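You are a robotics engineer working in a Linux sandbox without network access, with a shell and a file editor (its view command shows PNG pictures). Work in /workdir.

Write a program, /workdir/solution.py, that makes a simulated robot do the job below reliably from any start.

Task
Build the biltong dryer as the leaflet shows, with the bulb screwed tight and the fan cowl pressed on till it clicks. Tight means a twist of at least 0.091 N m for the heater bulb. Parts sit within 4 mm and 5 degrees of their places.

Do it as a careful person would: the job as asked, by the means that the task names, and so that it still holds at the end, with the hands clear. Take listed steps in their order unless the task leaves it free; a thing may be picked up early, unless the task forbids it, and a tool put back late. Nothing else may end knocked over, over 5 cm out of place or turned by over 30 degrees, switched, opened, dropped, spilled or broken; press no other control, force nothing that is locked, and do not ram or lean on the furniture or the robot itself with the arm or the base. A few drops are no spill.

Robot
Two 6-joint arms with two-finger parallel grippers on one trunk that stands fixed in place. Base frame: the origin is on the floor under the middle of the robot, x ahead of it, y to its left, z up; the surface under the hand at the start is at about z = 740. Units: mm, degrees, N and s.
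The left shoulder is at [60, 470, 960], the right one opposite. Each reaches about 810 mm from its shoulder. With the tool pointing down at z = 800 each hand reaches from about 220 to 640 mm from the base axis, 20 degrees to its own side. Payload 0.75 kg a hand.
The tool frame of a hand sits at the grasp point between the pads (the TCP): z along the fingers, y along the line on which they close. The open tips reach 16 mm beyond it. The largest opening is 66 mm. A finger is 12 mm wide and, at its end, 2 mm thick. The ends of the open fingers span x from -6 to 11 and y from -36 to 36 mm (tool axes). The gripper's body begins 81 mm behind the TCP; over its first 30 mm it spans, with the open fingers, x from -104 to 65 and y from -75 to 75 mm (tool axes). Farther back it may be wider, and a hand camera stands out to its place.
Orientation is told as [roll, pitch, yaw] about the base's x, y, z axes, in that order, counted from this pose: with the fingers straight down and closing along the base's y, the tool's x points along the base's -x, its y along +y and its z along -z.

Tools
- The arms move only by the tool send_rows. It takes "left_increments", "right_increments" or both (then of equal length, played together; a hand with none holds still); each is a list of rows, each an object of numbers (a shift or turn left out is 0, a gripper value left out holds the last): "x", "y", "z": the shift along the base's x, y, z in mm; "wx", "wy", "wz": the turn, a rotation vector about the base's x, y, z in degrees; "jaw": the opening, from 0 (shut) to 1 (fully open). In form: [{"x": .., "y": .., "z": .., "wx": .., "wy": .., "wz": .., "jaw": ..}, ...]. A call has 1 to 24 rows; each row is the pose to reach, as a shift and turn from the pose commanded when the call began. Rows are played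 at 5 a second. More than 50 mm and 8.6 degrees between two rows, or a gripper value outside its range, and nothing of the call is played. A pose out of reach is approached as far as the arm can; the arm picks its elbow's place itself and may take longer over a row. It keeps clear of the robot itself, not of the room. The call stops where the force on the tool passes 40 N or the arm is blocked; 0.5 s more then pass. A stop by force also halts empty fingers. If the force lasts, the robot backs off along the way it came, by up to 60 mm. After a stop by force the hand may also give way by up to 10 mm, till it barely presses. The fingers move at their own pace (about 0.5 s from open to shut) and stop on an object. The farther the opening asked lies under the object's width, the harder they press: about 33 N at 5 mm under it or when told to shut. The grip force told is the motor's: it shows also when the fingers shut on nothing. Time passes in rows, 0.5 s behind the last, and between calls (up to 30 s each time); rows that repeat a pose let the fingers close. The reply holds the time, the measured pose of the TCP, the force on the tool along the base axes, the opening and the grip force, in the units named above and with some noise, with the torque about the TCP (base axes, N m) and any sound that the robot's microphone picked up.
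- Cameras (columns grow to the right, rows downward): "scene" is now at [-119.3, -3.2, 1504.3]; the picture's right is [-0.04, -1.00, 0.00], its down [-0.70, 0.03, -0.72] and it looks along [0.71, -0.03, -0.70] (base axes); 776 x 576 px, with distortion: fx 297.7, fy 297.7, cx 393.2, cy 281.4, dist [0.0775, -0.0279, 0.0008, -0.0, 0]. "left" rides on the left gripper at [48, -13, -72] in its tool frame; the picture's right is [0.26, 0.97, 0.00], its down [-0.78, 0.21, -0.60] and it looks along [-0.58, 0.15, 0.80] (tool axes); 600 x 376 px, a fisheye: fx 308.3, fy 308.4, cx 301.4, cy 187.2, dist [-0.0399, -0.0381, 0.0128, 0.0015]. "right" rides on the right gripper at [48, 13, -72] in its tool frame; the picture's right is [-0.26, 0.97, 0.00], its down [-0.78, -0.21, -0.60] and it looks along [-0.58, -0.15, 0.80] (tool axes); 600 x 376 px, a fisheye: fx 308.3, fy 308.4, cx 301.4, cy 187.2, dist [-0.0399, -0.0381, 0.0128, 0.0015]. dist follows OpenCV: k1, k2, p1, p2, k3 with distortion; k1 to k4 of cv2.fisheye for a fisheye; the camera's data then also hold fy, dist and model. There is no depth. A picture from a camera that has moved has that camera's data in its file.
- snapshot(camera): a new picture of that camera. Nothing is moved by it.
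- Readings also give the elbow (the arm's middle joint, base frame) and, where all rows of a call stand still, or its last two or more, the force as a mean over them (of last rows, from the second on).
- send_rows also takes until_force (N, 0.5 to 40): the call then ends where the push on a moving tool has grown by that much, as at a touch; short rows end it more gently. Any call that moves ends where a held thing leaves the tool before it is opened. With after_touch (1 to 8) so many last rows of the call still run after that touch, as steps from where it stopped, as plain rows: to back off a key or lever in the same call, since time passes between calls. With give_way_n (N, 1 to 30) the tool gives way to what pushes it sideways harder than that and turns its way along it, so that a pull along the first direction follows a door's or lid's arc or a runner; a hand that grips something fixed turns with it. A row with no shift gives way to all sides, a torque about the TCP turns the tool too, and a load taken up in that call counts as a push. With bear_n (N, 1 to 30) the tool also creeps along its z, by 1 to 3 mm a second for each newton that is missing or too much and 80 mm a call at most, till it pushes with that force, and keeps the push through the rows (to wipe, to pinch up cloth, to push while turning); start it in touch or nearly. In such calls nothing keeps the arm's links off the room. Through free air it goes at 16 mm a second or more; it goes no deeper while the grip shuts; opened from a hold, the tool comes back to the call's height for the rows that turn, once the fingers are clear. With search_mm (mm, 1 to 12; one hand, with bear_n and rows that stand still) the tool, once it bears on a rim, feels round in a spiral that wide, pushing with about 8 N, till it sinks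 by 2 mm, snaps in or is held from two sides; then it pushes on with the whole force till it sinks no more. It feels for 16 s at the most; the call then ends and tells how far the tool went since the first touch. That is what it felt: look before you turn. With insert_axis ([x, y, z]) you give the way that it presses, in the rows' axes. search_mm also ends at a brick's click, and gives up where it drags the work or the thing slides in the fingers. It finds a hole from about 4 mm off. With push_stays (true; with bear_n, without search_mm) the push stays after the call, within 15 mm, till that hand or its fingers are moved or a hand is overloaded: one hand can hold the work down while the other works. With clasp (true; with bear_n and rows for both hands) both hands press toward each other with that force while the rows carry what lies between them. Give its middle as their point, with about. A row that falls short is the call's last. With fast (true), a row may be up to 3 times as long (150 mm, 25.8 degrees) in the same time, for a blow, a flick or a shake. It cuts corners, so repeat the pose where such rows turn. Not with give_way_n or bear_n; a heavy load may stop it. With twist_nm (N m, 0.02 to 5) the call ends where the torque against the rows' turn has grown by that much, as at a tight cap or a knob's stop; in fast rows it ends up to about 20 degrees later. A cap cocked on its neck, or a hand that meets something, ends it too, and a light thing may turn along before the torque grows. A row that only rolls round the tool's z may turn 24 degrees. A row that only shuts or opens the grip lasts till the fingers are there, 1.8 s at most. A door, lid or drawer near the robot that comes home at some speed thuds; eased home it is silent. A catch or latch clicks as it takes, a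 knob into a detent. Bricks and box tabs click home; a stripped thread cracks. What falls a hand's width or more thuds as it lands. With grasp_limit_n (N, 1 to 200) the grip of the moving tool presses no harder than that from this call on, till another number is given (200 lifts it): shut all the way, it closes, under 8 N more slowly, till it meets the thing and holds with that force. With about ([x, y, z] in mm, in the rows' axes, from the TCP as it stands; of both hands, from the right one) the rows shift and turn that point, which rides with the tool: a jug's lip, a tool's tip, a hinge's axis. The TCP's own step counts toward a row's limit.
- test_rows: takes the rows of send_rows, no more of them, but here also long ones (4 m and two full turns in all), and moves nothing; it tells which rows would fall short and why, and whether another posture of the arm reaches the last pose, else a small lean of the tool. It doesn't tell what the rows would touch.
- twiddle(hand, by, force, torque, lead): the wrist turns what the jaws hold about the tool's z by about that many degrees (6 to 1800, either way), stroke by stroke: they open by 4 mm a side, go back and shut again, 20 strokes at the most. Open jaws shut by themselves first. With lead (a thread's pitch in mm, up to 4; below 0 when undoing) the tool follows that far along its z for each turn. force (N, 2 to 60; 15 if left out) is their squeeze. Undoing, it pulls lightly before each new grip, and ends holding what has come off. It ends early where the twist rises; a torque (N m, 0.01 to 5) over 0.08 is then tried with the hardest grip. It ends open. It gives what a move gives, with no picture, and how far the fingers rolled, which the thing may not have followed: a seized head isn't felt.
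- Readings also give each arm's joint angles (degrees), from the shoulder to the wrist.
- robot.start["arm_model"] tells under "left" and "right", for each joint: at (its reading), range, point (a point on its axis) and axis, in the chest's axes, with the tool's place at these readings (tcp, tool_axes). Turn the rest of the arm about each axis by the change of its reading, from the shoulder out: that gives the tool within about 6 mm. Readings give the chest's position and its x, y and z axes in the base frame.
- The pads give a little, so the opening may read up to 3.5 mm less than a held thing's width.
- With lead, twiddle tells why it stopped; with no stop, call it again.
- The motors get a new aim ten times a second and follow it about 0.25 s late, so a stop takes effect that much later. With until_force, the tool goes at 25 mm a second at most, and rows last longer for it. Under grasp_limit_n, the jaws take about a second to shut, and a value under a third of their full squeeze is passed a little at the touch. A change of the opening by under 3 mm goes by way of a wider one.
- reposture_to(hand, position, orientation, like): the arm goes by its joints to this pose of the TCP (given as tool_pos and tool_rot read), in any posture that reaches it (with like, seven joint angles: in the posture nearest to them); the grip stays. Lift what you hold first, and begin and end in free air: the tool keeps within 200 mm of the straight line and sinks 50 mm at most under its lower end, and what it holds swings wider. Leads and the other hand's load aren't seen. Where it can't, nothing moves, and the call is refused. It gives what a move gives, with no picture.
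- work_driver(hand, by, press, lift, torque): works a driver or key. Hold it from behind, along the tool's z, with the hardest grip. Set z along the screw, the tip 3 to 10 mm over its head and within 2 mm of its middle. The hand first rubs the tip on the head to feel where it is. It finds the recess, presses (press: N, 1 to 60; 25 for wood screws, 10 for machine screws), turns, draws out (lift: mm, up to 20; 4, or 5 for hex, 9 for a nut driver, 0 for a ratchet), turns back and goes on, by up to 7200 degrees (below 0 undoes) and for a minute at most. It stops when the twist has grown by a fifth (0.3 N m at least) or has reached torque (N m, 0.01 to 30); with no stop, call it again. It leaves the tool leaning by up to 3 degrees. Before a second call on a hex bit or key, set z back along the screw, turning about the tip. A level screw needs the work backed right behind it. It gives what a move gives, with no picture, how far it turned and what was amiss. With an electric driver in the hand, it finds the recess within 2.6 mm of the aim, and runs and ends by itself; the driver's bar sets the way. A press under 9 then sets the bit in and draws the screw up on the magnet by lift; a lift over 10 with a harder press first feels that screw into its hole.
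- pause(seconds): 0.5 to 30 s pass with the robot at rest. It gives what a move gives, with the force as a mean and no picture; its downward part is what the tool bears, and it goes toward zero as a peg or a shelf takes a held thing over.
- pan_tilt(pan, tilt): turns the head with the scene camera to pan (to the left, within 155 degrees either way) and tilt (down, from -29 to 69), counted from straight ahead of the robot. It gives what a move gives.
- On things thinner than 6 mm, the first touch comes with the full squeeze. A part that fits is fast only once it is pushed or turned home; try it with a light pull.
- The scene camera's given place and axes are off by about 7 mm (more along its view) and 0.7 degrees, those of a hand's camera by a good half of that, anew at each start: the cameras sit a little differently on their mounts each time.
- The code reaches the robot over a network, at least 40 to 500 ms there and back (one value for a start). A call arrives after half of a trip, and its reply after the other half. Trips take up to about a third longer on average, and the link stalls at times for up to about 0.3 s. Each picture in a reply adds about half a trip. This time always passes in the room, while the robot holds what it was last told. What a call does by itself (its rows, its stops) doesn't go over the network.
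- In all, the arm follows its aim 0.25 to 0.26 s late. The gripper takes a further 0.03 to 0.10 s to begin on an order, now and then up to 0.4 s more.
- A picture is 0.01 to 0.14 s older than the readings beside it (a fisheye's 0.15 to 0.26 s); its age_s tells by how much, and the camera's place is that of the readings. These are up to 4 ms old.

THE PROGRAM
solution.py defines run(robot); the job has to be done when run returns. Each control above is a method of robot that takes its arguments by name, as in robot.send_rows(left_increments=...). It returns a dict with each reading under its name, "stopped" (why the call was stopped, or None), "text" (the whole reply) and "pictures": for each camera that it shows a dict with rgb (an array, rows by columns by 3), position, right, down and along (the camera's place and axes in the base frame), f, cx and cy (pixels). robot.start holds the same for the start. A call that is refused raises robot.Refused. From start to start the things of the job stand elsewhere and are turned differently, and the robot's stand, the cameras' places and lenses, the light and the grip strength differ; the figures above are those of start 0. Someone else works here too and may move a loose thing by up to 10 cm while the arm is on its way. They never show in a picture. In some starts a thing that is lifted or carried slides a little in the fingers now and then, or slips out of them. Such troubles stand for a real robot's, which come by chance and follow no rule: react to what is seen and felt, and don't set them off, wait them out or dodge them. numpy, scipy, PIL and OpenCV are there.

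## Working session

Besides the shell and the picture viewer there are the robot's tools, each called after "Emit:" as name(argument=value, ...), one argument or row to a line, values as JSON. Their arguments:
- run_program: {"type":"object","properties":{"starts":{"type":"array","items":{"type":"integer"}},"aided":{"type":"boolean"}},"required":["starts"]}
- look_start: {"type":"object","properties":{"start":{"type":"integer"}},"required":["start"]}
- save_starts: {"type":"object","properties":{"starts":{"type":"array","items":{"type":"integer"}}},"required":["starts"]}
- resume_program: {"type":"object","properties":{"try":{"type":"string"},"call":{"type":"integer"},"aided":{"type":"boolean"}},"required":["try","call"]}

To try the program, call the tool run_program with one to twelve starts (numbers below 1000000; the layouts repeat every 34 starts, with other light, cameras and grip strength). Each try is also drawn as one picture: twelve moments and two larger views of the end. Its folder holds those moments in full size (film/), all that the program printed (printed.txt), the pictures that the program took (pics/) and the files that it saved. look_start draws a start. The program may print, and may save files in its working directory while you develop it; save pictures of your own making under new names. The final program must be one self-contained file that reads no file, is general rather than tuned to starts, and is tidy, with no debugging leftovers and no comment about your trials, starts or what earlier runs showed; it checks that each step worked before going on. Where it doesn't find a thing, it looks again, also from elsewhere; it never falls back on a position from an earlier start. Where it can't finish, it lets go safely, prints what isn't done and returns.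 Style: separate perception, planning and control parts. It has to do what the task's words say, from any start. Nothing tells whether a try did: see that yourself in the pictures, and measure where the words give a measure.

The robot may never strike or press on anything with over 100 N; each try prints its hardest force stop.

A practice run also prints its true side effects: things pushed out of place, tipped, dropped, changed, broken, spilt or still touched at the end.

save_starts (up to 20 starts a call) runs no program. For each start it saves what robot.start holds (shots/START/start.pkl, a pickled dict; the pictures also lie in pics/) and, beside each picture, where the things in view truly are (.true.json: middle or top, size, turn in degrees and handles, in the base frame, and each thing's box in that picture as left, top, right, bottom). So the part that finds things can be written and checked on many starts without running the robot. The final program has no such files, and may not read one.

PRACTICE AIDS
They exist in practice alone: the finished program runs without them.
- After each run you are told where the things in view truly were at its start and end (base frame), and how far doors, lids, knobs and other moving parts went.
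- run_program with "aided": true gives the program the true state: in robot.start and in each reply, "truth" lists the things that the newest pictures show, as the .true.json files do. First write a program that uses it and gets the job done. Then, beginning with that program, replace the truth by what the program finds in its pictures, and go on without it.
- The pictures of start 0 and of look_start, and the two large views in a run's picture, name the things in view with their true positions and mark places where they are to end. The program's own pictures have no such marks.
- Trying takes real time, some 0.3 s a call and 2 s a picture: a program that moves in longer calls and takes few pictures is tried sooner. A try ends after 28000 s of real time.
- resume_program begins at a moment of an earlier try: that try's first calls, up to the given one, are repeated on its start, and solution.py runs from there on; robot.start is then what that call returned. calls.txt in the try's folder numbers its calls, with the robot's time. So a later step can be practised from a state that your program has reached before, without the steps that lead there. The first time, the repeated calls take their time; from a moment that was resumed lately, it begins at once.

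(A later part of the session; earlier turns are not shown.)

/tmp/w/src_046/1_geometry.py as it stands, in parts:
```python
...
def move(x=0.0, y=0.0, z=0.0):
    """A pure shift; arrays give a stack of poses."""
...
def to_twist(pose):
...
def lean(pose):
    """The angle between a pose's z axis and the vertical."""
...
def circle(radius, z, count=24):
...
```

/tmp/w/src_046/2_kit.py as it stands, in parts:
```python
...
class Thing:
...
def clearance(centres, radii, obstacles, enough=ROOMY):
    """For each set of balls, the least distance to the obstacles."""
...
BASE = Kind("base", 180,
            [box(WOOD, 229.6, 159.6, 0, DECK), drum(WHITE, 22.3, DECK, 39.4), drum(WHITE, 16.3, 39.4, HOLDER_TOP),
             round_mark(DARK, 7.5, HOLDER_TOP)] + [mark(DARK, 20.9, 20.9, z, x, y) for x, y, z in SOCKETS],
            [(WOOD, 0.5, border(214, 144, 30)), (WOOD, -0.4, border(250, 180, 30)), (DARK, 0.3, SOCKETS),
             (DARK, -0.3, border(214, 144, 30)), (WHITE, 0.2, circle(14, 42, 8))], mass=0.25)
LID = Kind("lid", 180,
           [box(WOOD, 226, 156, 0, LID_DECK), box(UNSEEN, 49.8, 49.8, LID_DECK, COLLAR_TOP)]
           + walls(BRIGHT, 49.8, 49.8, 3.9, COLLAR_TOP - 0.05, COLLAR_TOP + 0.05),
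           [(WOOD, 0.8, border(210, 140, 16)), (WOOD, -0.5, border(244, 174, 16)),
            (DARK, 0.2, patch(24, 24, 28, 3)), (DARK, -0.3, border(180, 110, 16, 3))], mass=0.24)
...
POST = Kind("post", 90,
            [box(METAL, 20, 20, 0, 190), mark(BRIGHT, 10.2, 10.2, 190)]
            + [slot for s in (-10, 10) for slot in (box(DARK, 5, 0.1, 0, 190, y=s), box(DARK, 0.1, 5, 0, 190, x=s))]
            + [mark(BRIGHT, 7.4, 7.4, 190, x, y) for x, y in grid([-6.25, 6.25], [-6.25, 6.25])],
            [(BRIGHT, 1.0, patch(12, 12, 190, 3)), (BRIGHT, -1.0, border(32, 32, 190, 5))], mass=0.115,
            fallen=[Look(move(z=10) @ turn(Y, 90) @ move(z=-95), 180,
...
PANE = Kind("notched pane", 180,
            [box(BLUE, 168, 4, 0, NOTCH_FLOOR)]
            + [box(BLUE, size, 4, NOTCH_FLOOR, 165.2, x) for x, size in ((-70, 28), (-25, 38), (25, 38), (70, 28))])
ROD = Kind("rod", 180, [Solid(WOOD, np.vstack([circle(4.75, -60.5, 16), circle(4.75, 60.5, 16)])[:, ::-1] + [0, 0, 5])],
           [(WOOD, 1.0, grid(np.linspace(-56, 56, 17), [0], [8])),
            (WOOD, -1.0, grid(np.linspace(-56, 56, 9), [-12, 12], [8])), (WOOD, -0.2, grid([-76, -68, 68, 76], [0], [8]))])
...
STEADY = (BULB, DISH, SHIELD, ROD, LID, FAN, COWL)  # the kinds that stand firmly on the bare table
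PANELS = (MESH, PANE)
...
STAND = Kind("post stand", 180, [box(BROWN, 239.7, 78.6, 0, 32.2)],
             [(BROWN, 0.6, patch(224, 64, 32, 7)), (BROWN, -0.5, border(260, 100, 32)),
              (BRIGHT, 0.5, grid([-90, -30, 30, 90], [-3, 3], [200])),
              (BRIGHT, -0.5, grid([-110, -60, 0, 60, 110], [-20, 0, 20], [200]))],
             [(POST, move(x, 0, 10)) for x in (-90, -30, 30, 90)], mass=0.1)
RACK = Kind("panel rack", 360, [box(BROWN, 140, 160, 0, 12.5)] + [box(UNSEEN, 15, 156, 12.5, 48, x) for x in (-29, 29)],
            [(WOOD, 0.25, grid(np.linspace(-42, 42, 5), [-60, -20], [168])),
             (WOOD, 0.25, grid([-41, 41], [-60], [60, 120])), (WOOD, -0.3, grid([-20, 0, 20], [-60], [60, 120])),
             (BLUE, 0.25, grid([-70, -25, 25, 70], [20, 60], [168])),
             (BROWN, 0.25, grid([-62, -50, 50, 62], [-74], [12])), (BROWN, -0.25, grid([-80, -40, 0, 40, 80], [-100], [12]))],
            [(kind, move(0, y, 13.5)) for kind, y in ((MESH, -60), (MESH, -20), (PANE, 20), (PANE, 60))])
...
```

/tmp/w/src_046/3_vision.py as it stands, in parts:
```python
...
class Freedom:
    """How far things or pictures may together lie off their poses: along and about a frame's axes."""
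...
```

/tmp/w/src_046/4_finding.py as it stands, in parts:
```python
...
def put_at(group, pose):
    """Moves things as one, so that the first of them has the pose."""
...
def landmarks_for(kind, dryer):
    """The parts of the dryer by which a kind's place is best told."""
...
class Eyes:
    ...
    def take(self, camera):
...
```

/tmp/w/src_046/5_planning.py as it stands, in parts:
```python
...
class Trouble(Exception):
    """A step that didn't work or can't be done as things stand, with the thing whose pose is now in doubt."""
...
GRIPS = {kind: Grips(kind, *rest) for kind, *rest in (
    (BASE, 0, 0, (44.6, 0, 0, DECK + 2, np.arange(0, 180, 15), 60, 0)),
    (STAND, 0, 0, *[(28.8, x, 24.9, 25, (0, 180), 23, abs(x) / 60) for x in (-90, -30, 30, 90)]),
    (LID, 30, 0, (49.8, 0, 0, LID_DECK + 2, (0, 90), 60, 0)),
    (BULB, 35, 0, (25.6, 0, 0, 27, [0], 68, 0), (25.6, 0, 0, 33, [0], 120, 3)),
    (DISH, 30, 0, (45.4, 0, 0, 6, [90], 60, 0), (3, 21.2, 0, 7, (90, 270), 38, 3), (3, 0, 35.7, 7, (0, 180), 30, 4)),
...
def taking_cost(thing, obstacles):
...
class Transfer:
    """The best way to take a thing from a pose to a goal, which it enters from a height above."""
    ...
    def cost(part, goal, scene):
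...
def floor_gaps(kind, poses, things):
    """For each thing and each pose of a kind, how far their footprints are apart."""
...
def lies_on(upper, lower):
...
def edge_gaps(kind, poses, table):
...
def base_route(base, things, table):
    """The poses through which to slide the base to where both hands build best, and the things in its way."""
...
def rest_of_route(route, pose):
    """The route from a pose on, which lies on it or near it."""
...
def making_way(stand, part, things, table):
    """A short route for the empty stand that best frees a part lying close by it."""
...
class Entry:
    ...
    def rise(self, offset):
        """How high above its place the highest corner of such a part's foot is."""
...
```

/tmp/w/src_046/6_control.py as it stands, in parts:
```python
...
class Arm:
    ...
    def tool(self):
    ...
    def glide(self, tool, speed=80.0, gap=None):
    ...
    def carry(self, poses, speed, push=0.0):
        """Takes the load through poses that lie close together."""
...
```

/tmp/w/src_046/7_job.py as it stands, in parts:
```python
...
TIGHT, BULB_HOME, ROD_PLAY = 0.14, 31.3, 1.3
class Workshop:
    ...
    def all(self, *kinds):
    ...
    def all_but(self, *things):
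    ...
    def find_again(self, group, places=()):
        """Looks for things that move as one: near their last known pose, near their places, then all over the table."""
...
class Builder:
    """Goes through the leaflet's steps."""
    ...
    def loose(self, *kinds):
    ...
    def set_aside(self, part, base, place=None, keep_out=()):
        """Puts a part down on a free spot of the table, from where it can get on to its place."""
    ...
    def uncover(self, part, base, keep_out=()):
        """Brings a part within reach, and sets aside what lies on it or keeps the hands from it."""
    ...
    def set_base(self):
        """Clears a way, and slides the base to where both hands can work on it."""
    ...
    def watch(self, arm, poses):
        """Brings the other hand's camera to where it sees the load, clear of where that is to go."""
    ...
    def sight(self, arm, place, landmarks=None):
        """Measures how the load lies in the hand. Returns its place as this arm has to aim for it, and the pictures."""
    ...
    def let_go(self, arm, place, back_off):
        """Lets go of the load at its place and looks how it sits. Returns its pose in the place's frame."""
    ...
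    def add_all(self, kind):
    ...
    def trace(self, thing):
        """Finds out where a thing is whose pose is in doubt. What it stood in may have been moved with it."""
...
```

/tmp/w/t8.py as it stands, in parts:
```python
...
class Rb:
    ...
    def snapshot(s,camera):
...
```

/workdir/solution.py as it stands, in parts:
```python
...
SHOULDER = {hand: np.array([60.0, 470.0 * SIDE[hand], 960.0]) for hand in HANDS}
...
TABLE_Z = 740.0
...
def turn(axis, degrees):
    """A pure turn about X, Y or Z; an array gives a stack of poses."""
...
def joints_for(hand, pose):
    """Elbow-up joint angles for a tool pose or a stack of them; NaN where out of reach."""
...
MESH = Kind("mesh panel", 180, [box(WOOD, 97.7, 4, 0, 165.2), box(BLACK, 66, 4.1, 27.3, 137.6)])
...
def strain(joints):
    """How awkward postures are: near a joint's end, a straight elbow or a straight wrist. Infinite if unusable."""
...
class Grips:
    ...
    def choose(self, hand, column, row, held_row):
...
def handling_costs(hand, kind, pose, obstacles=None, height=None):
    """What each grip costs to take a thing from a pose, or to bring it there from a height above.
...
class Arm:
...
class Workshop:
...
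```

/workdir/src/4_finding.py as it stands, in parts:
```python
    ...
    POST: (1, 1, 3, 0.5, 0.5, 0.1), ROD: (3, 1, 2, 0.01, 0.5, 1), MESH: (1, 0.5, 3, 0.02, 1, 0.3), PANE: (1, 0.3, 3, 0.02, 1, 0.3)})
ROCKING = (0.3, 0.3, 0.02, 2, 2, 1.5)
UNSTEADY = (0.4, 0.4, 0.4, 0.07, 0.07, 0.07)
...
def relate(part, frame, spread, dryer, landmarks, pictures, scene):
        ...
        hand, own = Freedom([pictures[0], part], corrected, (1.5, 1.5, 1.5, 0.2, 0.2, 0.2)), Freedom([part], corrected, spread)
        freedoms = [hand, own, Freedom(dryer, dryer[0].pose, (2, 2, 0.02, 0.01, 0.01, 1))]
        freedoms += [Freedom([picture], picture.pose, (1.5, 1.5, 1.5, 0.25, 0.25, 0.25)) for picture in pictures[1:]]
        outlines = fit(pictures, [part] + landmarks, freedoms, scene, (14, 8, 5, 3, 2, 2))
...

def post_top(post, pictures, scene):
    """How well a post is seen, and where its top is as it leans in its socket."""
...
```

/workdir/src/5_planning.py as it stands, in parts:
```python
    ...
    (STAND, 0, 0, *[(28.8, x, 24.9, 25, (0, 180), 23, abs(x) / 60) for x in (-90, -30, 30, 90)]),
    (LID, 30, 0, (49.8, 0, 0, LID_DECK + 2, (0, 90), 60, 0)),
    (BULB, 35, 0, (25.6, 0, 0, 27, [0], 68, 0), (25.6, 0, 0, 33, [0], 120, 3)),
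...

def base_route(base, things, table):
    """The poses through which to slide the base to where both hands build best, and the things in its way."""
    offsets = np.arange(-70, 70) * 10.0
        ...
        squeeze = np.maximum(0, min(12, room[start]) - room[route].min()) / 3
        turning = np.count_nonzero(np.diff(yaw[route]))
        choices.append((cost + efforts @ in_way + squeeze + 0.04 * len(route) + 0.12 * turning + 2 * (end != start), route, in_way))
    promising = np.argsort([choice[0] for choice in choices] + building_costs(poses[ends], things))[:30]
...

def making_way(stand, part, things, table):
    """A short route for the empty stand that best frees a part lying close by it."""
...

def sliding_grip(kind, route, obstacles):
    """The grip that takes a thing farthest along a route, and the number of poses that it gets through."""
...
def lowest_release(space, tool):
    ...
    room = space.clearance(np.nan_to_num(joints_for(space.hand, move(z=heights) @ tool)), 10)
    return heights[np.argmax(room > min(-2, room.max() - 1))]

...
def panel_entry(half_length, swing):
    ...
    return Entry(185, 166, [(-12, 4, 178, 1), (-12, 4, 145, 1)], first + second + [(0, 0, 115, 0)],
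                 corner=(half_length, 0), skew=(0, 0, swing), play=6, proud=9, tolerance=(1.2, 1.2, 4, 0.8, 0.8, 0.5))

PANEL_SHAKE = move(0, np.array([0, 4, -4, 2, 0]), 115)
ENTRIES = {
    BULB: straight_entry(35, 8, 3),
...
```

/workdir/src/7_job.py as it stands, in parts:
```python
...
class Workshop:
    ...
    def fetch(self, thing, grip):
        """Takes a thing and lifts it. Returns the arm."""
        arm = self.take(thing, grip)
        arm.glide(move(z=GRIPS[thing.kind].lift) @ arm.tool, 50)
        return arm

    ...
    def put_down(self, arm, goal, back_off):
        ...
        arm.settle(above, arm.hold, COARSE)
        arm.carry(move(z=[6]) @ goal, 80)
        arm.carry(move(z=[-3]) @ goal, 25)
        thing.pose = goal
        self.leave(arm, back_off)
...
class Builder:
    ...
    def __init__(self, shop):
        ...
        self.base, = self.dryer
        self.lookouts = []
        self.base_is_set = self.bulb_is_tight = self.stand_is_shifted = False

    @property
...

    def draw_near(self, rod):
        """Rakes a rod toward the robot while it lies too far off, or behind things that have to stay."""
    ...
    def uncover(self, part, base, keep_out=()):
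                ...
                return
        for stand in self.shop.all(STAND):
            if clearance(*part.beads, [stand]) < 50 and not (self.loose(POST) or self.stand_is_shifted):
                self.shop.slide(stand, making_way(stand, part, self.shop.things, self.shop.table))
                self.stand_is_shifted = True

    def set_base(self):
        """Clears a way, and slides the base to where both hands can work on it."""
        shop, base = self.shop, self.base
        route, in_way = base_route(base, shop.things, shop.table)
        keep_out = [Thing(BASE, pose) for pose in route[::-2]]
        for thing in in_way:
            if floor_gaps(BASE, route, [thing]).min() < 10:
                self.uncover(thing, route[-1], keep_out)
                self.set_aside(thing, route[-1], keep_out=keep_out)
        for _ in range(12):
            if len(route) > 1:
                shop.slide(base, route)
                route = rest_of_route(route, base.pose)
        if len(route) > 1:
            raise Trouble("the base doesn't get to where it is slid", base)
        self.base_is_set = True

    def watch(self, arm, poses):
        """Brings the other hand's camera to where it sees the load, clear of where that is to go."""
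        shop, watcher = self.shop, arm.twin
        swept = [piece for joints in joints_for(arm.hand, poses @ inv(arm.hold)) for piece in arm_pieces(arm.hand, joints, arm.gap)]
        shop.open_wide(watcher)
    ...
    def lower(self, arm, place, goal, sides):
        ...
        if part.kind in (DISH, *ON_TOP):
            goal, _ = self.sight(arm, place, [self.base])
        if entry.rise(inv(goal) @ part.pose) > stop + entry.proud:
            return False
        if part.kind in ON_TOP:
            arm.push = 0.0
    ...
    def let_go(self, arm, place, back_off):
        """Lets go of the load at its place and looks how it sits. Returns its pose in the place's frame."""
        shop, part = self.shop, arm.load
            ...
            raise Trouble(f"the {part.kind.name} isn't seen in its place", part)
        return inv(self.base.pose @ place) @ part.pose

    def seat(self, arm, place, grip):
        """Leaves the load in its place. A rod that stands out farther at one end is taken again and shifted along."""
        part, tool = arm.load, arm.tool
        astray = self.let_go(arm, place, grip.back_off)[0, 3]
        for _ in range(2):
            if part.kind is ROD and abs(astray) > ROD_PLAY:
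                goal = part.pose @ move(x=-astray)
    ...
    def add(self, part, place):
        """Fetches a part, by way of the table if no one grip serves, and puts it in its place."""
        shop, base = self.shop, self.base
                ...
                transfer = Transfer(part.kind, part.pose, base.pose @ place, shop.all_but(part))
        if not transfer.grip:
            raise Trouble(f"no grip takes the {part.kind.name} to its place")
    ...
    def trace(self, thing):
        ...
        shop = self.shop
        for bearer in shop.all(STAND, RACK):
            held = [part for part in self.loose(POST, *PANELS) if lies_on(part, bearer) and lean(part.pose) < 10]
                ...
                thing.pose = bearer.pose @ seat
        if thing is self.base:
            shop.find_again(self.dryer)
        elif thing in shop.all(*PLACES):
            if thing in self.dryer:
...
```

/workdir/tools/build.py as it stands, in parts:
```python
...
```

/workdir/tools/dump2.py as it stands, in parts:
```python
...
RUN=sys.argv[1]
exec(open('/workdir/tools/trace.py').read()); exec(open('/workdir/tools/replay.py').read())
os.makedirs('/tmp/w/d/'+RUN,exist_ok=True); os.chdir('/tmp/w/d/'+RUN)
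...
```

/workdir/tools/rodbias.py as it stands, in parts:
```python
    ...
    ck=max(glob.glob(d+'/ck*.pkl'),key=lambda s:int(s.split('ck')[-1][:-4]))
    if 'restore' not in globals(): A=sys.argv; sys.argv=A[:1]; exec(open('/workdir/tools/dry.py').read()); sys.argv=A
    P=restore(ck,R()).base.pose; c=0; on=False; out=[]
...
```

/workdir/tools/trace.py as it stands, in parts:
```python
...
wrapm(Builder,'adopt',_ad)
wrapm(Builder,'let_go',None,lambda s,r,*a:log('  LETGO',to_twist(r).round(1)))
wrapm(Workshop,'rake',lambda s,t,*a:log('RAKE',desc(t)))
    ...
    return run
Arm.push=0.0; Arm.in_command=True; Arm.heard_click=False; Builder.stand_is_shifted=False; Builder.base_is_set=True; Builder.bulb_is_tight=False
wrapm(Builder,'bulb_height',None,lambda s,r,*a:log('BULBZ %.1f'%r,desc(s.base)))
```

```bash
cd /workdir; W=130 tools/sg.sh 046_start163 619 650 all | grep -v "snapshot\|send r"; grep -B8 "TROUBLE the fingers" runs/046_start139/log.txt | cut -c1-130;  grep -B4 "TROUBLE the right arm" runs/046_start141/log.txt | cut -c1-250; grep -n "^BASE = " -A8 src/2_kit.py
```

```text
#619 send l 2 cpu0.0 t1394.2 [270.0, 3.7, 795.7] F [-1.9, 4.3, -0.9] gap 23.4 
#620 send l 11 cpu0.0 t1397.0 [272.1, 4.1, 761.3] F [-5.5, 11.6, -0.4] gap 23.4 
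#621 send l 7 cpu0.0 t1398.9 [271.9, 3.6, 761.4] F [-2.0, 4.0, -0.4] gap 14.5 
#622 send l 2 cpu0.0 t1400.1 [271.5, 3.3, 761.9] F [-6.0, 12.4, -0.8] gap 8.5 
#623 send l 10 cpu0.0 t1402.7 [271.4, 3.1, 791.1] F [3.4, -7.0, -2.2] gap 8.5 
#624 send l 13 cpu0.1 t1406.0 [382.5, 53.2, 1028.3] F [-1.7, 0.4, -9.5] gap 8.5 
#625 send l 12 cpu0.0 t1409.0 [413.4, 149.6, 975.3] F [-0.9, -0.7, -3.1] gap 8.5 
629 relate rod:0.86(72)/0.92(93) base:0.00(0)/0.82(35) post:0.00(0)/0.67(39) post:0.58(34)/0.46(169) post:0.00(6)/0.68(68) post:0.
629 relate rod:0.83(83)/0.95(92) base:0.00(0)/0.80(36) post:0.00(0)/0.65(39) post:0.57(36)/0.46(168) post:0.00(7)/0.62(68) post:0.
629 SIGHT [-6. -1.3 27.9 -0.1 -5.9 -0.1]
#630 send l 12 cpu0.9 t1421.6 [412.9, 157.5, 962.3] F [-8.3, 6.2, -6.6] gap 8.5 
632 relate rod:0.71(90)/0.88(64) base:0.00(0)/0.88(38) post:0.00(0)/0.60(38) post:0.66(31)/0.47(170) post:0.00(9)/0.64(72) post:0.
632 SIGHT [-0.8 0.5 13.4 0. 0.1 -0.4]
#633 send l 23 cpu0.6 t1427.6 [415.1, 156.2, 949.8] F [14.6, -9.3, 7.2] gap 8.5 
633 CARRIED [-1.9 -1.8 1. 0. 0.2 0.1] dq [ 0. 0.4 -0.7 0.2 0.3 0.1]
637 relate rod:0.88(90)/0.90(92)/0.88(74) base:0.00(0)/0.85(37)/0.91(39) (0.2 0.4 1.4 0 -0.1 0) (-1.1 -0.4 -2.3 0.1 0.6 0.2)
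637 SIGHT [-2.9 -1.5 1.8 0.1 -0.4 0.3]
#638 send l 3 cpu0.3 t1433.2 [414.8, 158.8, 950.1] F [0.8, 0.3, -2.3] gap 8.5 
638INSERTED [-0.1 -0.3 3.2 0.2 -0.8 0.1]
#639 send l 2 cpu0.0 t1434.2 [414.8, 158.8, 950.2] F [0.6, 0.0, -1.6] gap 8.5 
#640 send l 2 cpu0.0 t1435.4 [415.1, 159.0, 950.4] F [-3.0, 2.2, -3.0] gap 16.5 
#641 send l 11 cpu0.0 t1438.2 [416.8, 166.4, 983.6] F [5.9, -4.7, 0.5] gap 16.5 
#642 send l 2 cpu0.0 t1439.3 [416.8, 166.6, 983.6] F [3.4, -2.6, -1.1] gap 66.0 
644 relate rod:0.92(111)/0.96(103) base:0.00(0)/0.86(39) post:0.00(0)/0.44(12) post:0.00(1)/0.48(29) post:0.53(51)/0.79(77) post:0
644 find_seated rod:0.92(111)/0.96(103) (0.9 -1.2 1.1 0 -0.5 -0.2)
644 LETGO [ 0.9 -1.2 1.1 -0.1 -0.5 -0.2]
#645 send l 2 cpu0.5 t1441.2 [417.0, 166.8, 983.8] F [-0.4, -0.4, -1.9] gap 22.9 
#646 send l 11 cpu0.0 t1444.0 [415.5, 157.6, 951.1] F [1.9, -0.4, -2.0] gap 22.9 
#647 send l 3 cpu0.0 t1445.2 [414.7, 159.1, 951.2] F [-9.7, 6.1, -4.6] gap 22.9 
#648 send l 2 cpu0.0 t1446.4 [415.6, 158.5, 955.6] F [-2.1, 1.7, 0.9] gap 0.0 
#649 send l 2 cpu0.0 t1447.6 [415.8, 158.2, 955.5] F [1.2, -0.8, 2.6] gap 22.9 
649TROUBLE the fingers missed the rod
  find_seated rod:0.95(127)/0.92(87) (-1.8 0.4 0.2 0 0 -0.1)
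  LETGO [-1.8  0.4  0.2  0.4 -0.  -0.1]
#720 send r 2 cpu0.5 t1592.2 [329.9, 17.8, 987.1] F [-0.4, -1.4, -2.7] gap 23.5   
#721 send r 11 cpu0.0 t1595.0 [342.4, 21.3, 952.0] F [-4.0, -6.0, -4.3] gap 23.5   
#722 send r 3 cpu0.0 t1596.3 [342.9, 21.1, 952.8] F [0.0, 0.2, -0.6] gap 23.5   
  settled [ 0.8 -1.  -0.4 -0.  -0.1 -0. ]
#723 send r 2 cpu0.0 t1597.6 [344.4, 21.2, 956.2] F [-4.3, -8.1, -2.7] gap 0.0   
#724 send r 2 cpu0.0 t1598.8 [343.9, 21.3, 955.9] F [3.6, 7.9, 3.0] gap 23.0   
TROUBLE the fingers missed the rod
#682 snapshot cpu0.0 {'camera': 'right'}
  refine rod:0.96(108) (0.8 1.1 1.6 -0.3 0 -0.1)
#683 send r 2 cpu0.0 t1507.2 [241.5, -435.0, 780.3] F [3.2, 0.3, -4.7] gap 24.2   
#684 send r 14 cpu0.0 t1509.8 [237.0, -414.0, 756.7] F [5.4, -3.0, 5.5] gap 24.2   ["right hand out of reach, approached as far as the arm can: row 10 (row 10: the arm would meet the robot's body; short by 3.0 mm and 0.0 degrees)"]
TROUBLE the right arm was stopped on its way
98:BASE = Kind("base", 180,
99-            [box(WOOD, 229.6, 159.6, 0, DECK), drum(WHITE, 22.3, DECK, 39.4), drum(WHITE, 16.3, 39.4, HOLDER_TOP),
100-             round_mark(DARK, 7.5, HOLDER_TOP)] + [mark(DARK, 20.9, 20.9, z, x, y) for x, y, z in SOCKETS],
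101-            [(WOOD, 0.5, border(214, 144, 30)), (WOOD, -0.4, border(250, 180, 30)), (DARK, 0.3, SOCKETS),
102-             (DARK, -0.3, border(214, 144, 30)), (WHITE, 0.2, circle(14, 42, 8))], mass=0.25)
103-LID = Kind("lid", 180,
104-           [box(WOOD, 226, 156, 0, LID_DECK), box(UNSEEN, 49.8, 49.8, LID_DECK, COLLAR_TOP)]
105-           + walls(BRIGHT, 49.8, 49.8, 3.9, COLLAR_TOP - 0.05, COLLAR_TOP + 0.05),
106-           [(WOOD, 0.8, border(210, 140, 16)), (WOOD, -0.5, border(244, 174, 16)),
```

```bash
cd /tmp/w/t1; cat > e.py <<'E'
exec(open('/workdir/tools/ed.py').read())
sub(5,'room > min(-2, room.max() - 1)','room > min(1, room.max() - 1)')
sub(5,'play=6, proud=9,','play=6, proud=18,')
sub(7,'''        """Takes a thing and lifts it. Returns the arm."""
        arm = self.take(thing, grip)
        arm.glide(move(z=GRIPS[thing.kind].lift) @ arm.tool, 50)
''','''        """Takes a thing and lifts it, a panel along the pads so that it doesn't shove its rack. Returns the arm."""
        arm, way = self.take(thing, grip), Z
        if thing.kind in PANELS:
            way = Z - arm.tool[2, 1] * arm.tool[:3, 1]
        arm.glide(move(*GRIPS[thing.kind].lift * way / way[2]) @ arm.tool, 50)
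''')
sub(7,'''        arm.carry(move(z=[6]) @ goal, 80)
        arm.carry(move(z=[-3]) @ goal, 25)
''','''        if thing.kind in PANELS:
            arm.carry(goal @ FEELING_FOR_SLOT, 30)
        arm.carry(move(z=[6]) @ goal, 80)
        arm.carry(move(z=[-3]) @ goal, 25)
        if thing.pose[2, 3] > goal[2, 3] + 15:
            raise Trouble(f"the {thing.kind.name} doesn't come down")
''')
sub(5,'''ENTRIES = {''','''FEELING_FOR_SLOT = move(0, np.array([-9, -9, 9, -7, 0]), np.array([40, 27, 25, 22, 18]))
ENTRIES = {''')
# holders
sub(5,'''    (LID, 30, 0, (49.8''','''    (RACK, 0, 0, *[(15, x, y, 22, (90, 270), 53, abs(y) / 40) for x in (-29, 29) for y in (-40, 0)]),
    (LID, 30, 0, (49.8''')
between(5,'def making_way','def sliding_grip','''def making_way(holder, others, table, cost):
    """A short route for the stand or the rack, to the free pose close by that costs least."""
    poses = move(*np.vstack([circle(radius, 0, 12) for radius in (20, 33)]).T) @ holder.pose
    room = np.minimum(floor_gaps(holder.kind, poses, others).min(0), edge_gaps(holder.kind, poses, table))
    return np.linspace(holder.pose, min([holder.pose, *poses[room > 4]], key=cost), 3)


''')
between(7,'''        for stand in self.shop.all(STAND):
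''','''    def set_base''','''        for stand in self.shop.all(STAND):
            if clearance(*part.beads, [stand]) < 50 and not self.loose(POST):
                others = self.shop.all_but(stand, part)
                self.shift(stand, lambda pose: taking_cost(part, [Thing(STAND, pose), *others]))

''')
sub(7,'''    def draw_near(self, rod):''','''    def seats_in(self, holder):
        """The parts that stand in the stand or the rack, each with its pose in that."""
        return {part: inv(holder.pose) @ part.pose for part in self.loose(POST, *PANELS)
                if lies_on(part, holder) and lean(part.pose) < 10}

    def shift(self, holder, cost):
        """Slides the stand or the rack a little, and only once, if that lowers the cost."""
        seats = self.seats_in(holder)
        route = making_way(holder, self.shop.all_but(holder, *seats), self.shop.table, cost)
        if norm(holder.middle - self.homes.setdefault(holder, holder.middle)) < 10 < norm(route[-1] - route[0]):
            try:
                self.shop.slide(holder, route)
            finally:
                for part, seat in seats.items():
                    part.pose = holder.pose @ seat

    def draw_near(self, rod):''')
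sub(7,'''        self.lookouts = []
        self.base_is_set = self.bulb_is_tight = self.stand_is_shifted = False
''','''        self.lookouts, self.homes, self.stalls = [], {}, 0
        self.base_is_set = self.bulb_is_tight = False
''')
between(7,'''        """Fetches a part, by way of the table''','''        if not transfer.grip:''','''        """Fetches a part and puts it in its place. If no one grip serves, the part or its rack is moved first."""
        shop, goal = self.shop, self.base.pose @ place
        self.uncover(part, self.base.pose)
        transfer = Transfer(part.kind, part.pose, goal, shop.all_but(part))
        for most in (16 if part.kind in STEADY else 30, 40):
            if transfer.cost > most:
                if part.kind in PANELS:
                    self.shift_rack(part, goal)
                else:
                    self.set_aside(part, self.base.pose, place)
                transfer = Transfer(part.kind, part.pose, goal, shop.all_but(part))
''')
sub(7,'''    def draw_near(self, rod):''','''    def shift_rack(self, panel, goal):
        for rack in self.shop.all(RACK):
            seat, others = inv(rack.pose) @ panel.pose, self.shop.all_but(rack, *self.loose(*PANELS))
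            self.shift(rack, lambda pose: Transfer(panel.kind, pose @ seat, goal, others).cost)

    def draw_near(self, rod):''')
between(7,'''        for bearer in shop.all(STAND, RACK):''','''        if thing is self.base:
            shop.find_again(self.dryer)
        elif''','''        for holder in shop.all(STAND, RACK):
            seats = self.seats_in(holder)
            if thing is holder or thing in seats:
                shop.find_again([holder, *(part for part in seats if part is not thing)])
            if thing in seats:
                thing.pose = holder.pose @ seats[thing]
''')
# base turning
sub(5,'''def base_route(base, things, table):
    """The poses through which to slide the base to where both hands build best, and the things in its way."""''','''def base_route(base, things, table, turning_cost):
    """The poses through which to slide the base to where both hands build best, and the things in its way."""''')
sub(5,'''        turning = np.count_nonzero(np.diff(yaw[route]))
        choices.append((cost + efforts @ in_way + squeeze + 0.04 * len(route) + 0.12 * turning + 2''','''        turning = turning_cost * np.count_nonzero(np.diff(yaw[route]))
        choices.append((cost + efforts @ in_way + squeeze + 0.04 * len(route) + turning + 2''')
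between(7,'''    def set_base(self):''','''    def watch(self''','''    def set_base(self):
        """Clears a way, and slides the base to where both hands can work on it.

        Its round holder may twist in the fingers. The more often that stalls it, the less turning is planned.
        """
        shop, base = self.shop, self.base
        route, in_way = base_route(base, shop.things, shop.table, 0.12 * (1 + self.stalls))
        keep_out, patience = [Thing(BASE, pose) for pose in route[::-2]], self.stalls + 4
        for thing in in_way:
            if floor_gaps(BASE, route, [thing]).min() < 10:
                self.uncover(thing, route[-1], keep_out)
                self.set_aside(thing, route[-1], keep_out=keep_out)
        while (length := len(route)) > 1:
            if self.stalls == patience:
                raise Trouble("the base doesn't get to where it is slid")
            shop.slide(base, route)
            route = rest_of_route(route, base.pose)
            self.stalls += len(route) > length - 2
        self.base_is_set = True

''')
# rods
sub(4,'''def post_top(''','''def rod_astray(rod, offset, place, dryer, pictures, scene):
    """How far lengthwise a rod lies off its place. Knowing its height in the notches tells that from along it too."""
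    probe = Thing(ROD, dryer[0].pose @ place @ move(*offset[:2, 3], 0.8))
    freedoms = [Freedom([probe], probe.pose, IN_NOTCHES), Freedom([probe, *dryer], dryer[0].pose, STANDING)]
    freedoms += [Freedom([picture], picture.pose, OTHER_ARM) for picture in pictures]
    fit(pictures, [probe, *landmarks_for(ROD, dryer)], freedoms, [probe if thing is rod else thing for thing in scene], (8, 5, 3, 2, 2))
    return (inv(dryer[0].pose @ place) @ probe.pose)[0, 3]


def post_top(''')
sub(4,'Freedom(dryer, dryer[0].pose, (2, 2, 0.02, 0.01, 0.01, 1))','Freedom(dryer, dryer[0].pose, STANDING)')
sub(4,'picture.pose, (1.5, 1.5, 1.5, 0.25, 0.25, 0.25))','picture.pose, ON_AN_ARM)')
sub(4,'OTHER_ARM','ON_AN_ARM')
sub(4,'''ROCKING = ''','''STANDING = (2, 2, 0.02, 0.01, 0.01, 1)
IN_NOTCHES = (5, 1.5, 0.15, 0.01, 0.15, 1)
ON_AN_ARM = (1.5, 1.5, 1.5, 0.25, 0.25, 0.25)
ROCKING = ''')
sub(7,'''            goal, _ = self.sight(arm, place, [self.base])
        if entry.rise(inv(goal) @ part.pose) > stop + entry.proud:
            return False
''','''            goal, pictures = self.sight(arm, place, [self.base])
        offset = inv(goal) @ part.pose
        if entry.rise(offset) > stop + entry.proud:
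            return False
        if part.kind is ROD:
            goal = goal @ move(x=offset[0, 3] - rod_astray(part, offset, place, self.dryer, pictures, self.shop.things))
''')
sub(7,'''looks how it sits. Returns its pose in the place's frame."""''','''looks how it sits. Returns how far a rod lies off lengthwise."""''')
sub(7,'''        return inv(self.base.pose @ place) @ part.pose

    def seat''','''        if part.kind is not ROD:
            return 0.0
        offset = inv(self.base.pose @ place) @ part.pose
        offset[0, 3] = rod_astray(part, offset, place, self.dryer, pictures, shop.things)
        part.pose = self.base.pose @ place @ offset
        return offset[0, 3]

    def seat''')
sub(7,'''        part, tool = arm.load, arm.tool
        astray = self.let_go(arm, place, grip.back_off)[0, 3]
        for _ in range(2):
            if part.kind is ROD and abs(astray) > ROD_PLAY:''','''        part, tool = arm.load, move(z=-4) @ arm.load.pose @ grip.held
        astray = self.let_go(arm, place, grip.back_off)
        for _ in range(2):
            if abs(astray) > ROD_PLAY:''')
sub(7,"astray = self.let_go(arm, place, grip.back_off)[0, 3]","astray = self.let_go(arm, place, grip.back_off)")
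sub('/workdir/tools/trace.py',"wrapm(Builder,'let_go',None,lambda s,r,*a:log('  LETGO',to_twist(r).round(1)))","wrapm(Builder,'let_go',None,lambda s,r,*a:log('  LETGO [ %.1f ]'%r))")
sub('/workdir/tools/trace.py',"Builder.stand_is_shifted=False","Builder.homes={}; Builder.stalls=0")
sub('/workdir/tools/dry.py',"Builder.stand_is_shifted=False","Builder.homes={}; Builder.stalls=0; rod_astray=lambda *a:0")
E
python e.py; grep -n "^X, Y, Z\|^Z" /workdir/src/1*.py; cat > d164.py <<'E'
import sys; sys.argv=['x','-v']
__name__='x'
exec(open('/workdir/tools/dry.py').read())
b=load('046_start164/ck515.pkl')
r,=b.shop.all(RACK); put_at([r,*b.loose(PANE)],move(21.4,-11)@r.pose)
_sg=sliding_grip
def sliding_grip(k,route,o):
    g=_sg(k,route,o); print('slide',g[0].hand,g[0].pose[:3,3],lean(g[0].pose),(route[-1]-route[0])[:2,3]); return g
b.add_all(PANE); print(EV)
E
STDOUT=1 python d164.py
```

```text
23:X, Y, Z = range(3)
slide left [-29.   -40.63  40.96] 22.71428571428572 [-28.58  16.5 ]
paneL8 notched pane [654.8 255.3 836.1] yaw -114.0 lean 0.0 [] tilt 22 [363. 136. 771.]Traceback (most recent call last):
  File "/tmp/w/t1/d164.py", line 9, in <module>
    b.add_all(PANE); print(EV)
    ~~~~~~~~~^^^^^^
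  File "/workdir/src/7_job.py", line 617, in add_all
    self.add(parts[i], places[j])
    ~~~~~~~~^^^^^^^^^^^^^^^^^^^^^
  File "/workdir/src/7_job.py", line 534, in add
    arm = shop.fetch(part, transfer.grip)
  File "<string>", line 47, in fetch
  File "/workdir/src/7_job.py", line 171, in fetch
    arm.glide(move(*GRIPS[thing.kind].lift * way / way[2]) @ arm.tool, 50)
    ~~~~~~~~~^^^^^^^^^^^^^^^^^^^^^^^^^^^^^^^^^^^^^^^^^^^^^^^^^^^^^^^^^^^^^
  File "/workdir/src/6_control.py", line 129, in glide
    self.follow(straight_path(self.hand, self.tool, tool), speed, gap)
                ~~~~~~~~~~~~~^^^^^^^^^^^^^^^^^^^^^^^^^^^^
  File "/workdir/src/5_planning.py", line 134, in straight_path
    raise Trouble(f"the {hand} arm doesn't reach")
x.Trouble: the left arm doesn't reach
```

```bash
cd /tmp/w/t1; cat > e.py <<'E'
exec(open('/workdir/tools/ed.py').read())
sub(7,'''        arm, way = self.take(thing, grip), Z
        if thing.kind in PANELS:
            way = Z - arm.tool[2, 1] * arm.tool[:3, 1]
''','''        arm, way = self.take(thing, grip), np.array([0.0, 0.0, 1.0])
        if thing.kind in PANELS:
            way -= arm.tool[2, 1] * arm.tool[:3, 1]
''')
E
python e.py; STDOUT=1 python d164.py | tail -3; cd /workdir; python tools/mk.py traced 20; cat >> solution.py <<'E'
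def tru(robot,tag):
    r=robot.snapshot(camera='scene'); s=tag+' '+' '.join('%s%s'%(t['name'][0],[int(v) for v in t['centre']]) for t in r['truth'] if 'pane' in t['name']); log(s); print(s)
@guarded
def run(robot):
    robot=Spy(robot); shop=Workshop(robot); shop.wake(); shop.survey(); b=Builder(shop)
    rack,=shop.all(RACK); tru(robot,'start')
    def pick(part,tilt,roll):
        G=GRIPS[part.kind]; c=handling_costs('left',part.kind,part.pose,shop.all_but(part))
        T=part.pose@G.poses; rolls=np.degrees(np.arcsin(np.abs(T[...,2,1]))); tilts=np.degrees(np.arcsin(np.abs(G.poses[...,0,2])))
        c=np.where(c<25,.1*c+np.abs(rolls-roll)+np.abs(tilts-tilt),np.inf); i,j=np.unravel_index(c.argmin(),c.shape)
        n=len(G.poses)//2; print('grip tilt %.0f roll %.0f'%(tilts[i,j],rolls[i,j])); return G.choose('left',j,i,(i//n)*n+n//2)
    order=sorted(b.loose(*PANELS),key=lambda p:(inv(rack.pose)@p.pose)[1,3])
    for part,tilt,roll in zip(order[:3],(52,20,20),(0,0,21)):
        try:
            arm=shop.fetch(part,pick(part,tilt,roll)); arm.glide(move(-30,0,30)@arm.tool); tru(robot,'lifted')
            shop.clear_hands(); tru(robot,'back')
            arm=shop.fetch(part,pick(part,10,0 if part.kind is MESH else 14))
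            shop.bring(arm,min((move(330,y,TABLE_Z+10)@turn(Z,a) for y in (0,) for a in range(0,360,15)),key=lambda p:strain(joints_for('left',p@inv(arm.hold))))@move(z=90)); arm.release(); shop.things.remove(part); shop.open_wide(arm)
        except Trouble as e: print('T',e); shop.clear_hands()
    try:
        p0=rack.pose.copy(); b.shift(rack,lambda pose:norm(pose[:2,3]-SHOULDER['left'][:2])); print('shifted',(rack.pose-p0)[:2,3]); shop.clear_hands(); tru(robot,'shifted')
        arm=shop.fetch(order[3],pick(order[3],20,21)); tru(robot,'lifted'); shop.clear_hands(); tru(robot,'back')
    except Trouble as e: print('T',e)
E
```

```text
paneL8 notched pane [654.8 255.3 836.1] yaw -114.0 lean 0.0 [] tilt 22 [363. 136. 771.]
   look notched pane angle 41 dist [324. 361.] dip [44. 32.] base corners [4, 3]
['paneL8']
```

Emit:
run_program(
  starts=[164,136,139,146],
  aided=true,
)

```text
start 164: the program ran to its end; ended at 489 s after 192 calls; force stops 0; side effects: bd end1 on the floor; bd end0 is still touched; picture: runs/047_start164/film.png
truly, at the start (base frame, mm): dryer base middle [431.0, 53.0, 765.0], turned -2.0 degrees; corner post middle [526.0, -217.0, 845.0], turned -90.0 degrees; corner post middle [526.0, -277.0, 845.0], turned -90.0 degrees; corner post middle [526.0, -337.0, 845.0], turned -90.0 degrees; corner post middle [526.0, -397.0, 845.0], turned -90.0 degrees; notched pane middle [620.0, 270.0, 837.0], turned -114.0 degrees; mesh panel middle [546.0, 302.0, 837.0], turned -114.0 degrees; notched pane middle [656.0, 254.0, 837.0], turned -114.0 degrees; mesh panel middle [583.0, 286.0, 837.0], turned -114.0 degrees; hanging rod middle [322.0, -215.0, 749.0], turned -117.0 degrees; hanging rod middle [595.0,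 -74.0, 745.0], turned 160.0 degrees; hanging rod middle [618.0, -258.0, 745.0], turned -116.0 degrees; bulb shield middle [386.0, -439.0, 773.0], turned -151.0 degrees; drip dish middle [293.0, -164.0, 749.0], turned -92.0 degrees; drip dish middle [283.0, -300.0, 749.0], turned 82.0 degrees; dryer lid middle [350.0, 305.0, 754.0], turned -86.0 degrees
truly, at the end (base frame, mm): dryer base middle [432.0, 53.0, 765.0], turned -2.0 degrees; corner post middle [526.0, -217.0, 845.0], turned -90.0 degrees; corner post middle [526.0, -277.0, 845.0], turned -90.0 degrees; corner post middle [526.0, -337.0, 845.0], turned -90.0 degrees; corner post middle [526.0, -397.0, 845.0], turned -90.0 degrees; notched pane middle [337.0, -4.0, 779.0], turned 103.0 degrees; mesh panel middle [241.0, -42.0, 791.0], turned 98.0 degrees; notched pane middle [697.0, 239.0, 837.0], turned -113.0 degrees; hanging rod middle [322.0, -215.0, 749.0], turned -117.0 degrees; hanging rod middle [595.0, -74.0, 745.0], turned 160.0 degrees; hanging rod middle [618.0, -258.0, 745.0], turned -116.0 degrees; bulb shield middle [386.0, -439.0, 773.0], turned -151.0 degrees; drip dish middle [293.0, -164.0, 749.0], turned -92.0 degrees; drip dish middle [283.0, -300.0, 749.0], turned 82.0 degrees; dryer lid middle [350.0, 305.0, 754.0], turned -86.0 degrees; dryer fan middle [283.0, -437.0, 752.0], turned 51.0 degrees
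start n[620, 270, 837] m[546, 302, 837] n[656, 254, 837] m[583, 286, 837]
grip tilt 53 roll 0
lifted n[620, 270, 837] m[516, 303, 928] n[656, 254, 837] m[583, 286, 837]
back n[620, 270, 837] m[545, 298, 837] n[656, 254, 837] m[583, 286, 837]
grip tilt 7 roll 0
grip tilt 22 roll 0
lifted n[620, 270, 837] m[242, -32, 792] n[656, 254, 837] m[554, 286, 925]
back n[620, 270, 837] m[243, -32, 791] n[656, 254, 837] m[584, 287, 837]
grip tilt 7 roll 0
grip tilt 22 roll 21
lifted n[586, 273, 925] m[243, -32, 791] n[669, 249, 837] m[-107, -467, 2]
back n[550, 563, 823] m[243, -32, 791] n[697, 239, 837] m[-107, -467, 2]
grip tilt 8 roll 14
T the fingers missed the panel rack

start 136: the program ran to its end; ended at 427 s after 179 calls; force stops 0; side effects: none; picture: runs/047_start136/film.png
truly, at the start (base frame, mm): dryer base middle [495.0, 11.0, 765.0], turned -88.0 degrees; corner post middle [585.0, -200.0, 845.0], turned -90.0 degrees; corner post middle [585.0, -260.0, 845.0], turned -90.0 degrees; corner post middle [585.0, -320.0, 845.0], turned -90.0 degrees; corner post middle [585.0, -380.0, 845.0], turned -90.0 degrees; notched pane middle [649.0, 240.0, 837.0], turned -80.0 degrees; mesh panel middle [571.0, 226.0, 837.0], turned -80.0 degrees; notched pane middle [689.0, 247.0, 837.0], turned -80.0 degrees; mesh panel middle [610.0, 233.0, 837.0], turned -80.0 degrees; hanging rod middle [648.0, -123.0, 745.0], turned 85.0 degrees; hanging rod middle [524.0, -183.0, 745.0], turned 92.0 degrees; hanging rod middle [368.0, -274.0, 745.0], turned 105.0 degrees; bulb shield middle [416.0, -459.0, 773.0], turned -170.0 degrees; drip dish middle [335.0, -81.0, 749.0], turned -174.0 degrees; drip dish middle [331.0, -333.0, 749.0], turned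 -14.0 degrees; dryer lid middle [387.0, 274.0, 754.0], turned -95.0 degrees
truly, at the end (base frame, mm): dryer base middle [495.0, 11.0, 765.0], turned -88.0 degrees; corner post middle [585.0, -200.0, 845.0], turned -90.0 degrees; corner post middle [585.0, -260.0, 845.0], turned -90.0 degrees; corner post middle [585.0, -320.0, 845.0], turned -90.0 degrees; corner post middle [585.0, -380.0, 845.0], turned -90.0 degrees; notched pane middle [706.0, 250.0, 837.0], turned -80.0 degrees; mesh panel middle [332.0, 7.0, 767.0], turned 8.0 degrees; notched pane middle [748.0, 253.0, 837.0], turned -80.0 degrees; mesh panel middle [356.0, 4.0, 769.0], turned -7.0 degrees; hanging rod middle [648.0, -123.0, 745.0], turned 85.0 degrees; hanging rod middle [524.0, -183.0, 745.0], turned 92.0 degrees; hanging rod middle [368.0, -274.0, 745.0], turned 105.0 degrees; bulb shield middle [416.0, -459.0, 773.0], turned -170.0 degrees; drip dish middle [333.0, -116.0, 749.0], turned -177.0 degrees; drip dish middle [331.0, -333.0, 749.0], turned -14.0 degrees; dryer lid middle [387.0, 274.0, 754.0], turned -95.0 degrees
start n[649, 240, 837] m[571, 226, 837] n[689, 247, 837] m[610, 233, 837]
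grip tilt 53 roll 0
lifted n[649, 240, 837] m[541, 226, 920] n[689, 247, 837] m[610, 233, 837]
back n[649, 240, 837] m[569, 234, 837] n[689, 247, 837] m[610, 233, 837]
grip tilt 7 roll 0
grip tilt 22 roll 0
lifted n[649, 240, 837] m[331, 1, 823] n[689, 247, 837] m[584, 234, 932]
back n[649, 240, 837] m[331, 1, 823] n[689, 247, 837] m[610, 234, 837]
grip tilt 8 roll 7
grip tilt 23 roll 21
lifted n[617, 240, 918] m[332, 7, 767] n[707, 248, 837] m[356, 4, 769]
back n[706, 250, 837] m[332, 7, 767] n[748, 253, 837] m[356, 4, 769]
grip tilt 7 roll 14
T the notched pane isn't where it was
T the panel rack isn't where it was

start 139: the program ran to its end; ended at 490 s after 201 calls; force stops 0; side effects: bd bulb on the floor; picture: runs/047_start139/film.png
truly, at the start (base frame, mm): dryer base middle [526.0, 78.0, 765.0], turned 9.0 degrees; corner post middle [589.0, -113.0, 845.0], turned -92.0 degrees; corner post middle [587.0, -173.0, 845.0], turned -92.0 degrees; corner post middle [585.0, -233.0, 845.0], turned -92.0 degrees; corner post middle [583.0, -293.0, 845.0], turned -92.0 degrees; notched pane middle [643.0, 326.0, 837.0], turned -79.0 degrees; mesh panel middle [564.0, 310.0, 837.0], turned -79.0 degrees; notched pane middle [682.0, 334.0, 837.0], turned -79.0 degrees; mesh panel middle [603.0, 318.0, 837.0], turned -79.0 degrees; hanging rod middle [335.0, -188.0, 763.0], turned 119.0 degrees; hanging rod middle [669.0, -259.0, 745.0], turned -106.0 degrees; hanging rod middle [501.0, -147.0, 761.0], turned 89.0 degrees; bulb shield middle [563.0, -389.0, 773.0], turned -81.0 degrees; drip dish middle [368.0, -434.0, 749.0], turned -97.0 degrees; drip dish middle [314.0, -184.0, 749.0], turned 13.0 degrees; dryer lid middle [370.0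, 335.0, 754.0], turned -85.0 degrees
truly, at the end (base frame, mm): dryer base middle [526.0, 78.0, 765.0], turned 9.0 degrees; corner post middle [589.0, -113.0, 845.0], turned -92.0 degrees; corner post middle [587.0, -173.0, 845.0], turned -92.0 degrees; corner post middle [585.0, -233.0, 845.0], turned -92.0 degrees; corner post middle [583.0, -293.0, 845.0], turned -92.0 degrees; notched pane middle [390.0, -86.0, 763.0], turned 74.0 degrees; mesh panel middle [315.0, 77.0, 764.0], turned 1.0 degrees; notched pane middle [666.0, 337.0, 837.0], turned -77.0 degrees; mesh panel middle [312.0, 49.0, 764.0], turned 20.0 degrees; hanging rod middle [369.0, -226.0, 745.0], turned 123.0 degrees; hanging rod middle [669.0, -259.0, 745.0], turned -106.0 degrees; hanging rod middle [501.0, -147.0, 761.0], turned 89.0 degrees; bulb shield middle [563.0, -389.0, 773.0], turned -81.0 degrees; drip dish middle [368.0, -434.0, 749.0], turned -97.0 degrees; drip dish middle [328.0, -288.0, 749.0], turned -63.0 degrees; dryer lid middle [370.0, 335.0, 754.0], turned -85.0 degrees
start n[643, 326, 837] m[564, 310, 837] n[682, 334, 837] m[603, 318, 837]
grip tilt 53 roll 0
lifted n[643, 326, 837] m[534, 311, 925] n[682, 334, 837] m[604, 318, 837]
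back n[643, 326, 837] m[563, 316, 837] n[682, 334, 837] m[604, 318, 837]
grip tilt 7 roll 0
grip tilt 22 roll 0
lifted n[643, 326, 837] m[328, -3, 823] n[682, 334, 837] m[573, 317, 926]
back n[643, 326, 837] m[328, -3, 823] n[682, 334, 837] m[604, 317, 837]
grip tilt 7 roll 0
grip tilt 23 roll 21
lifted n[609, 325, 922] m[315, 76, 764] n[698, 336, 837] m[310, 51, 764]
back n[444, 540, 823] m[315, 76, 764] n[698, 335, 837] m[310, 51, 764]
grip tilt 7 roll 14
shifted [-37.21  -2.7 ]
shifted n[390, -86, 763] m[315, 77, 764] n[666, 337, 837] m[312, 49, 764]
grip tilt 22 roll 21
T the notched pane isn't where it was

start 146: the program ran to its end; ended at 487 s after 199 calls; force stops 0; side effects: bd pane0 is still touched; picture: runs/047_start146/film.png
truly, at the start (base frame, mm): dryer base middle [526.0, 104.0, 765.0], turned -3.0 degrees; corner post middle [644.0, -91.0, 845.0], turned -85.0 degrees; corner post middle [650.0, -151.0, 845.0], turned -85.0 degrees; corner post middle [655.0, -210.0, 845.0], turned -85.0 degrees; corner post middle [660.0, -270.0, 845.0], turned -85.0 degrees; notched pane middle [644.0, 372.0, 837.0], turned -65.0 degrees; mesh panel middle [572.0, 338.0, 837.0], turned -65.0 degrees; notched pane middle [680.0, 389.0, 837.0], turned -65.0 degrees; mesh panel middle [608.0, 355.0, 837.0], turned -65.0 degrees; hanging rod middle [316.0, -111.0, 761.0], turned 112.0 degrees; hanging rod middle [376.0, -448.0, 745.0], turned 127.0 degrees; hanging rod middle [399.0, -276.0, 745.0], turned 85.0 degrees; bulb shield middle [470.0, -459.0, 773.0], turned -165.0 degrees; drip dish middle [331.0, -137.0, 749.0], turned -1.0 degrees; drip dish middle [331.0, -286.0, 749.0], turned 16.0 degrees; dryer lid middle [356.0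, 333.0, 754.0], turned -84.0 degrees
truly, at the end (base frame, mm): dryer base middle [526.0, 104.0, 765.0], turned -3.0 degrees; corner post middle [644.0, -91.0, 845.0], turned -85.0 degrees; corner post middle [650.0, -151.0, 845.0], turned -85.0 degrees; corner post middle [655.0, -210.0, 845.0], turned -85.0 degrees; corner post middle [660.0, -270.0, 845.0], turned -85.0 degrees; notched pane middle [104.0, 28.0, 223.0], turned 175.0 degrees; mesh panel middle [339.0, 86.0, 742.0], turned 3.0 degrees; notched pane middle [666.0, 403.0, 837.0], turned -65.0 degrees; mesh panel middle [406.0, -16.0, 764.0], turned -103.0 degrees; hanging rod middle [360.0, -87.0, 745.0], turned 155.0 degrees; hanging rod middle [376.0, -448.0, 745.0], turned 127.0 degrees; hanging rod middle [399.0, -276.0, 745.0], turned 85.0 degrees; bulb shield middle [470.0, -459.0, 773.0], turned -165.0 degrees; drip dish middle [331.0, -137.0, 749.0], turned -1.0 degrees; drip dish middle [331.0, -286.0, 749.0], turned 16.0 degrees; dryer lid middle [356.0, 333.0, 754.0], turned -84.0 degrees
start n[644, 372, 837] m[572, 338, 837] n[680, 389, 837] m[608, 355, 837]
grip tilt 53 roll 0
lifted n[644, 372, 837] m[542, 339, 925] n[680, 389, 837] m[608, 355, 837]
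back n[644, 372, 837] m[570, 342, 837] n[680, 389, 837] m[608, 355, 837]
grip tilt 7 roll 0
grip tilt 22 roll 0
lifted n[644, 372, 837] m[332, 87, 742] n[680, 389, 837] m[578, 355, 924]
back n[644, 372, 837] m[332, 87, 742] n[680, 389, 837] m[609, 354, 837]
grip tilt 7 roll 0
grip tilt 23 roll 21
lifted n[606, 372, 906] m[332, 87, 742] n[656, 416, 869] m[408, -17, 766]
back n[573, 537, 823] m[332, 87, 742] n[700, 399, 837] m[408, -17, 766]
grip tilt 7 roll 14
shifted [-33.84  -2.88]
shifted n[104, 28, 223] m[339, 86, 742] n[666, 403, 837] m[406, -16, 764]
grip tilt 22 roll 21
T the notched pane isn't where it was
```

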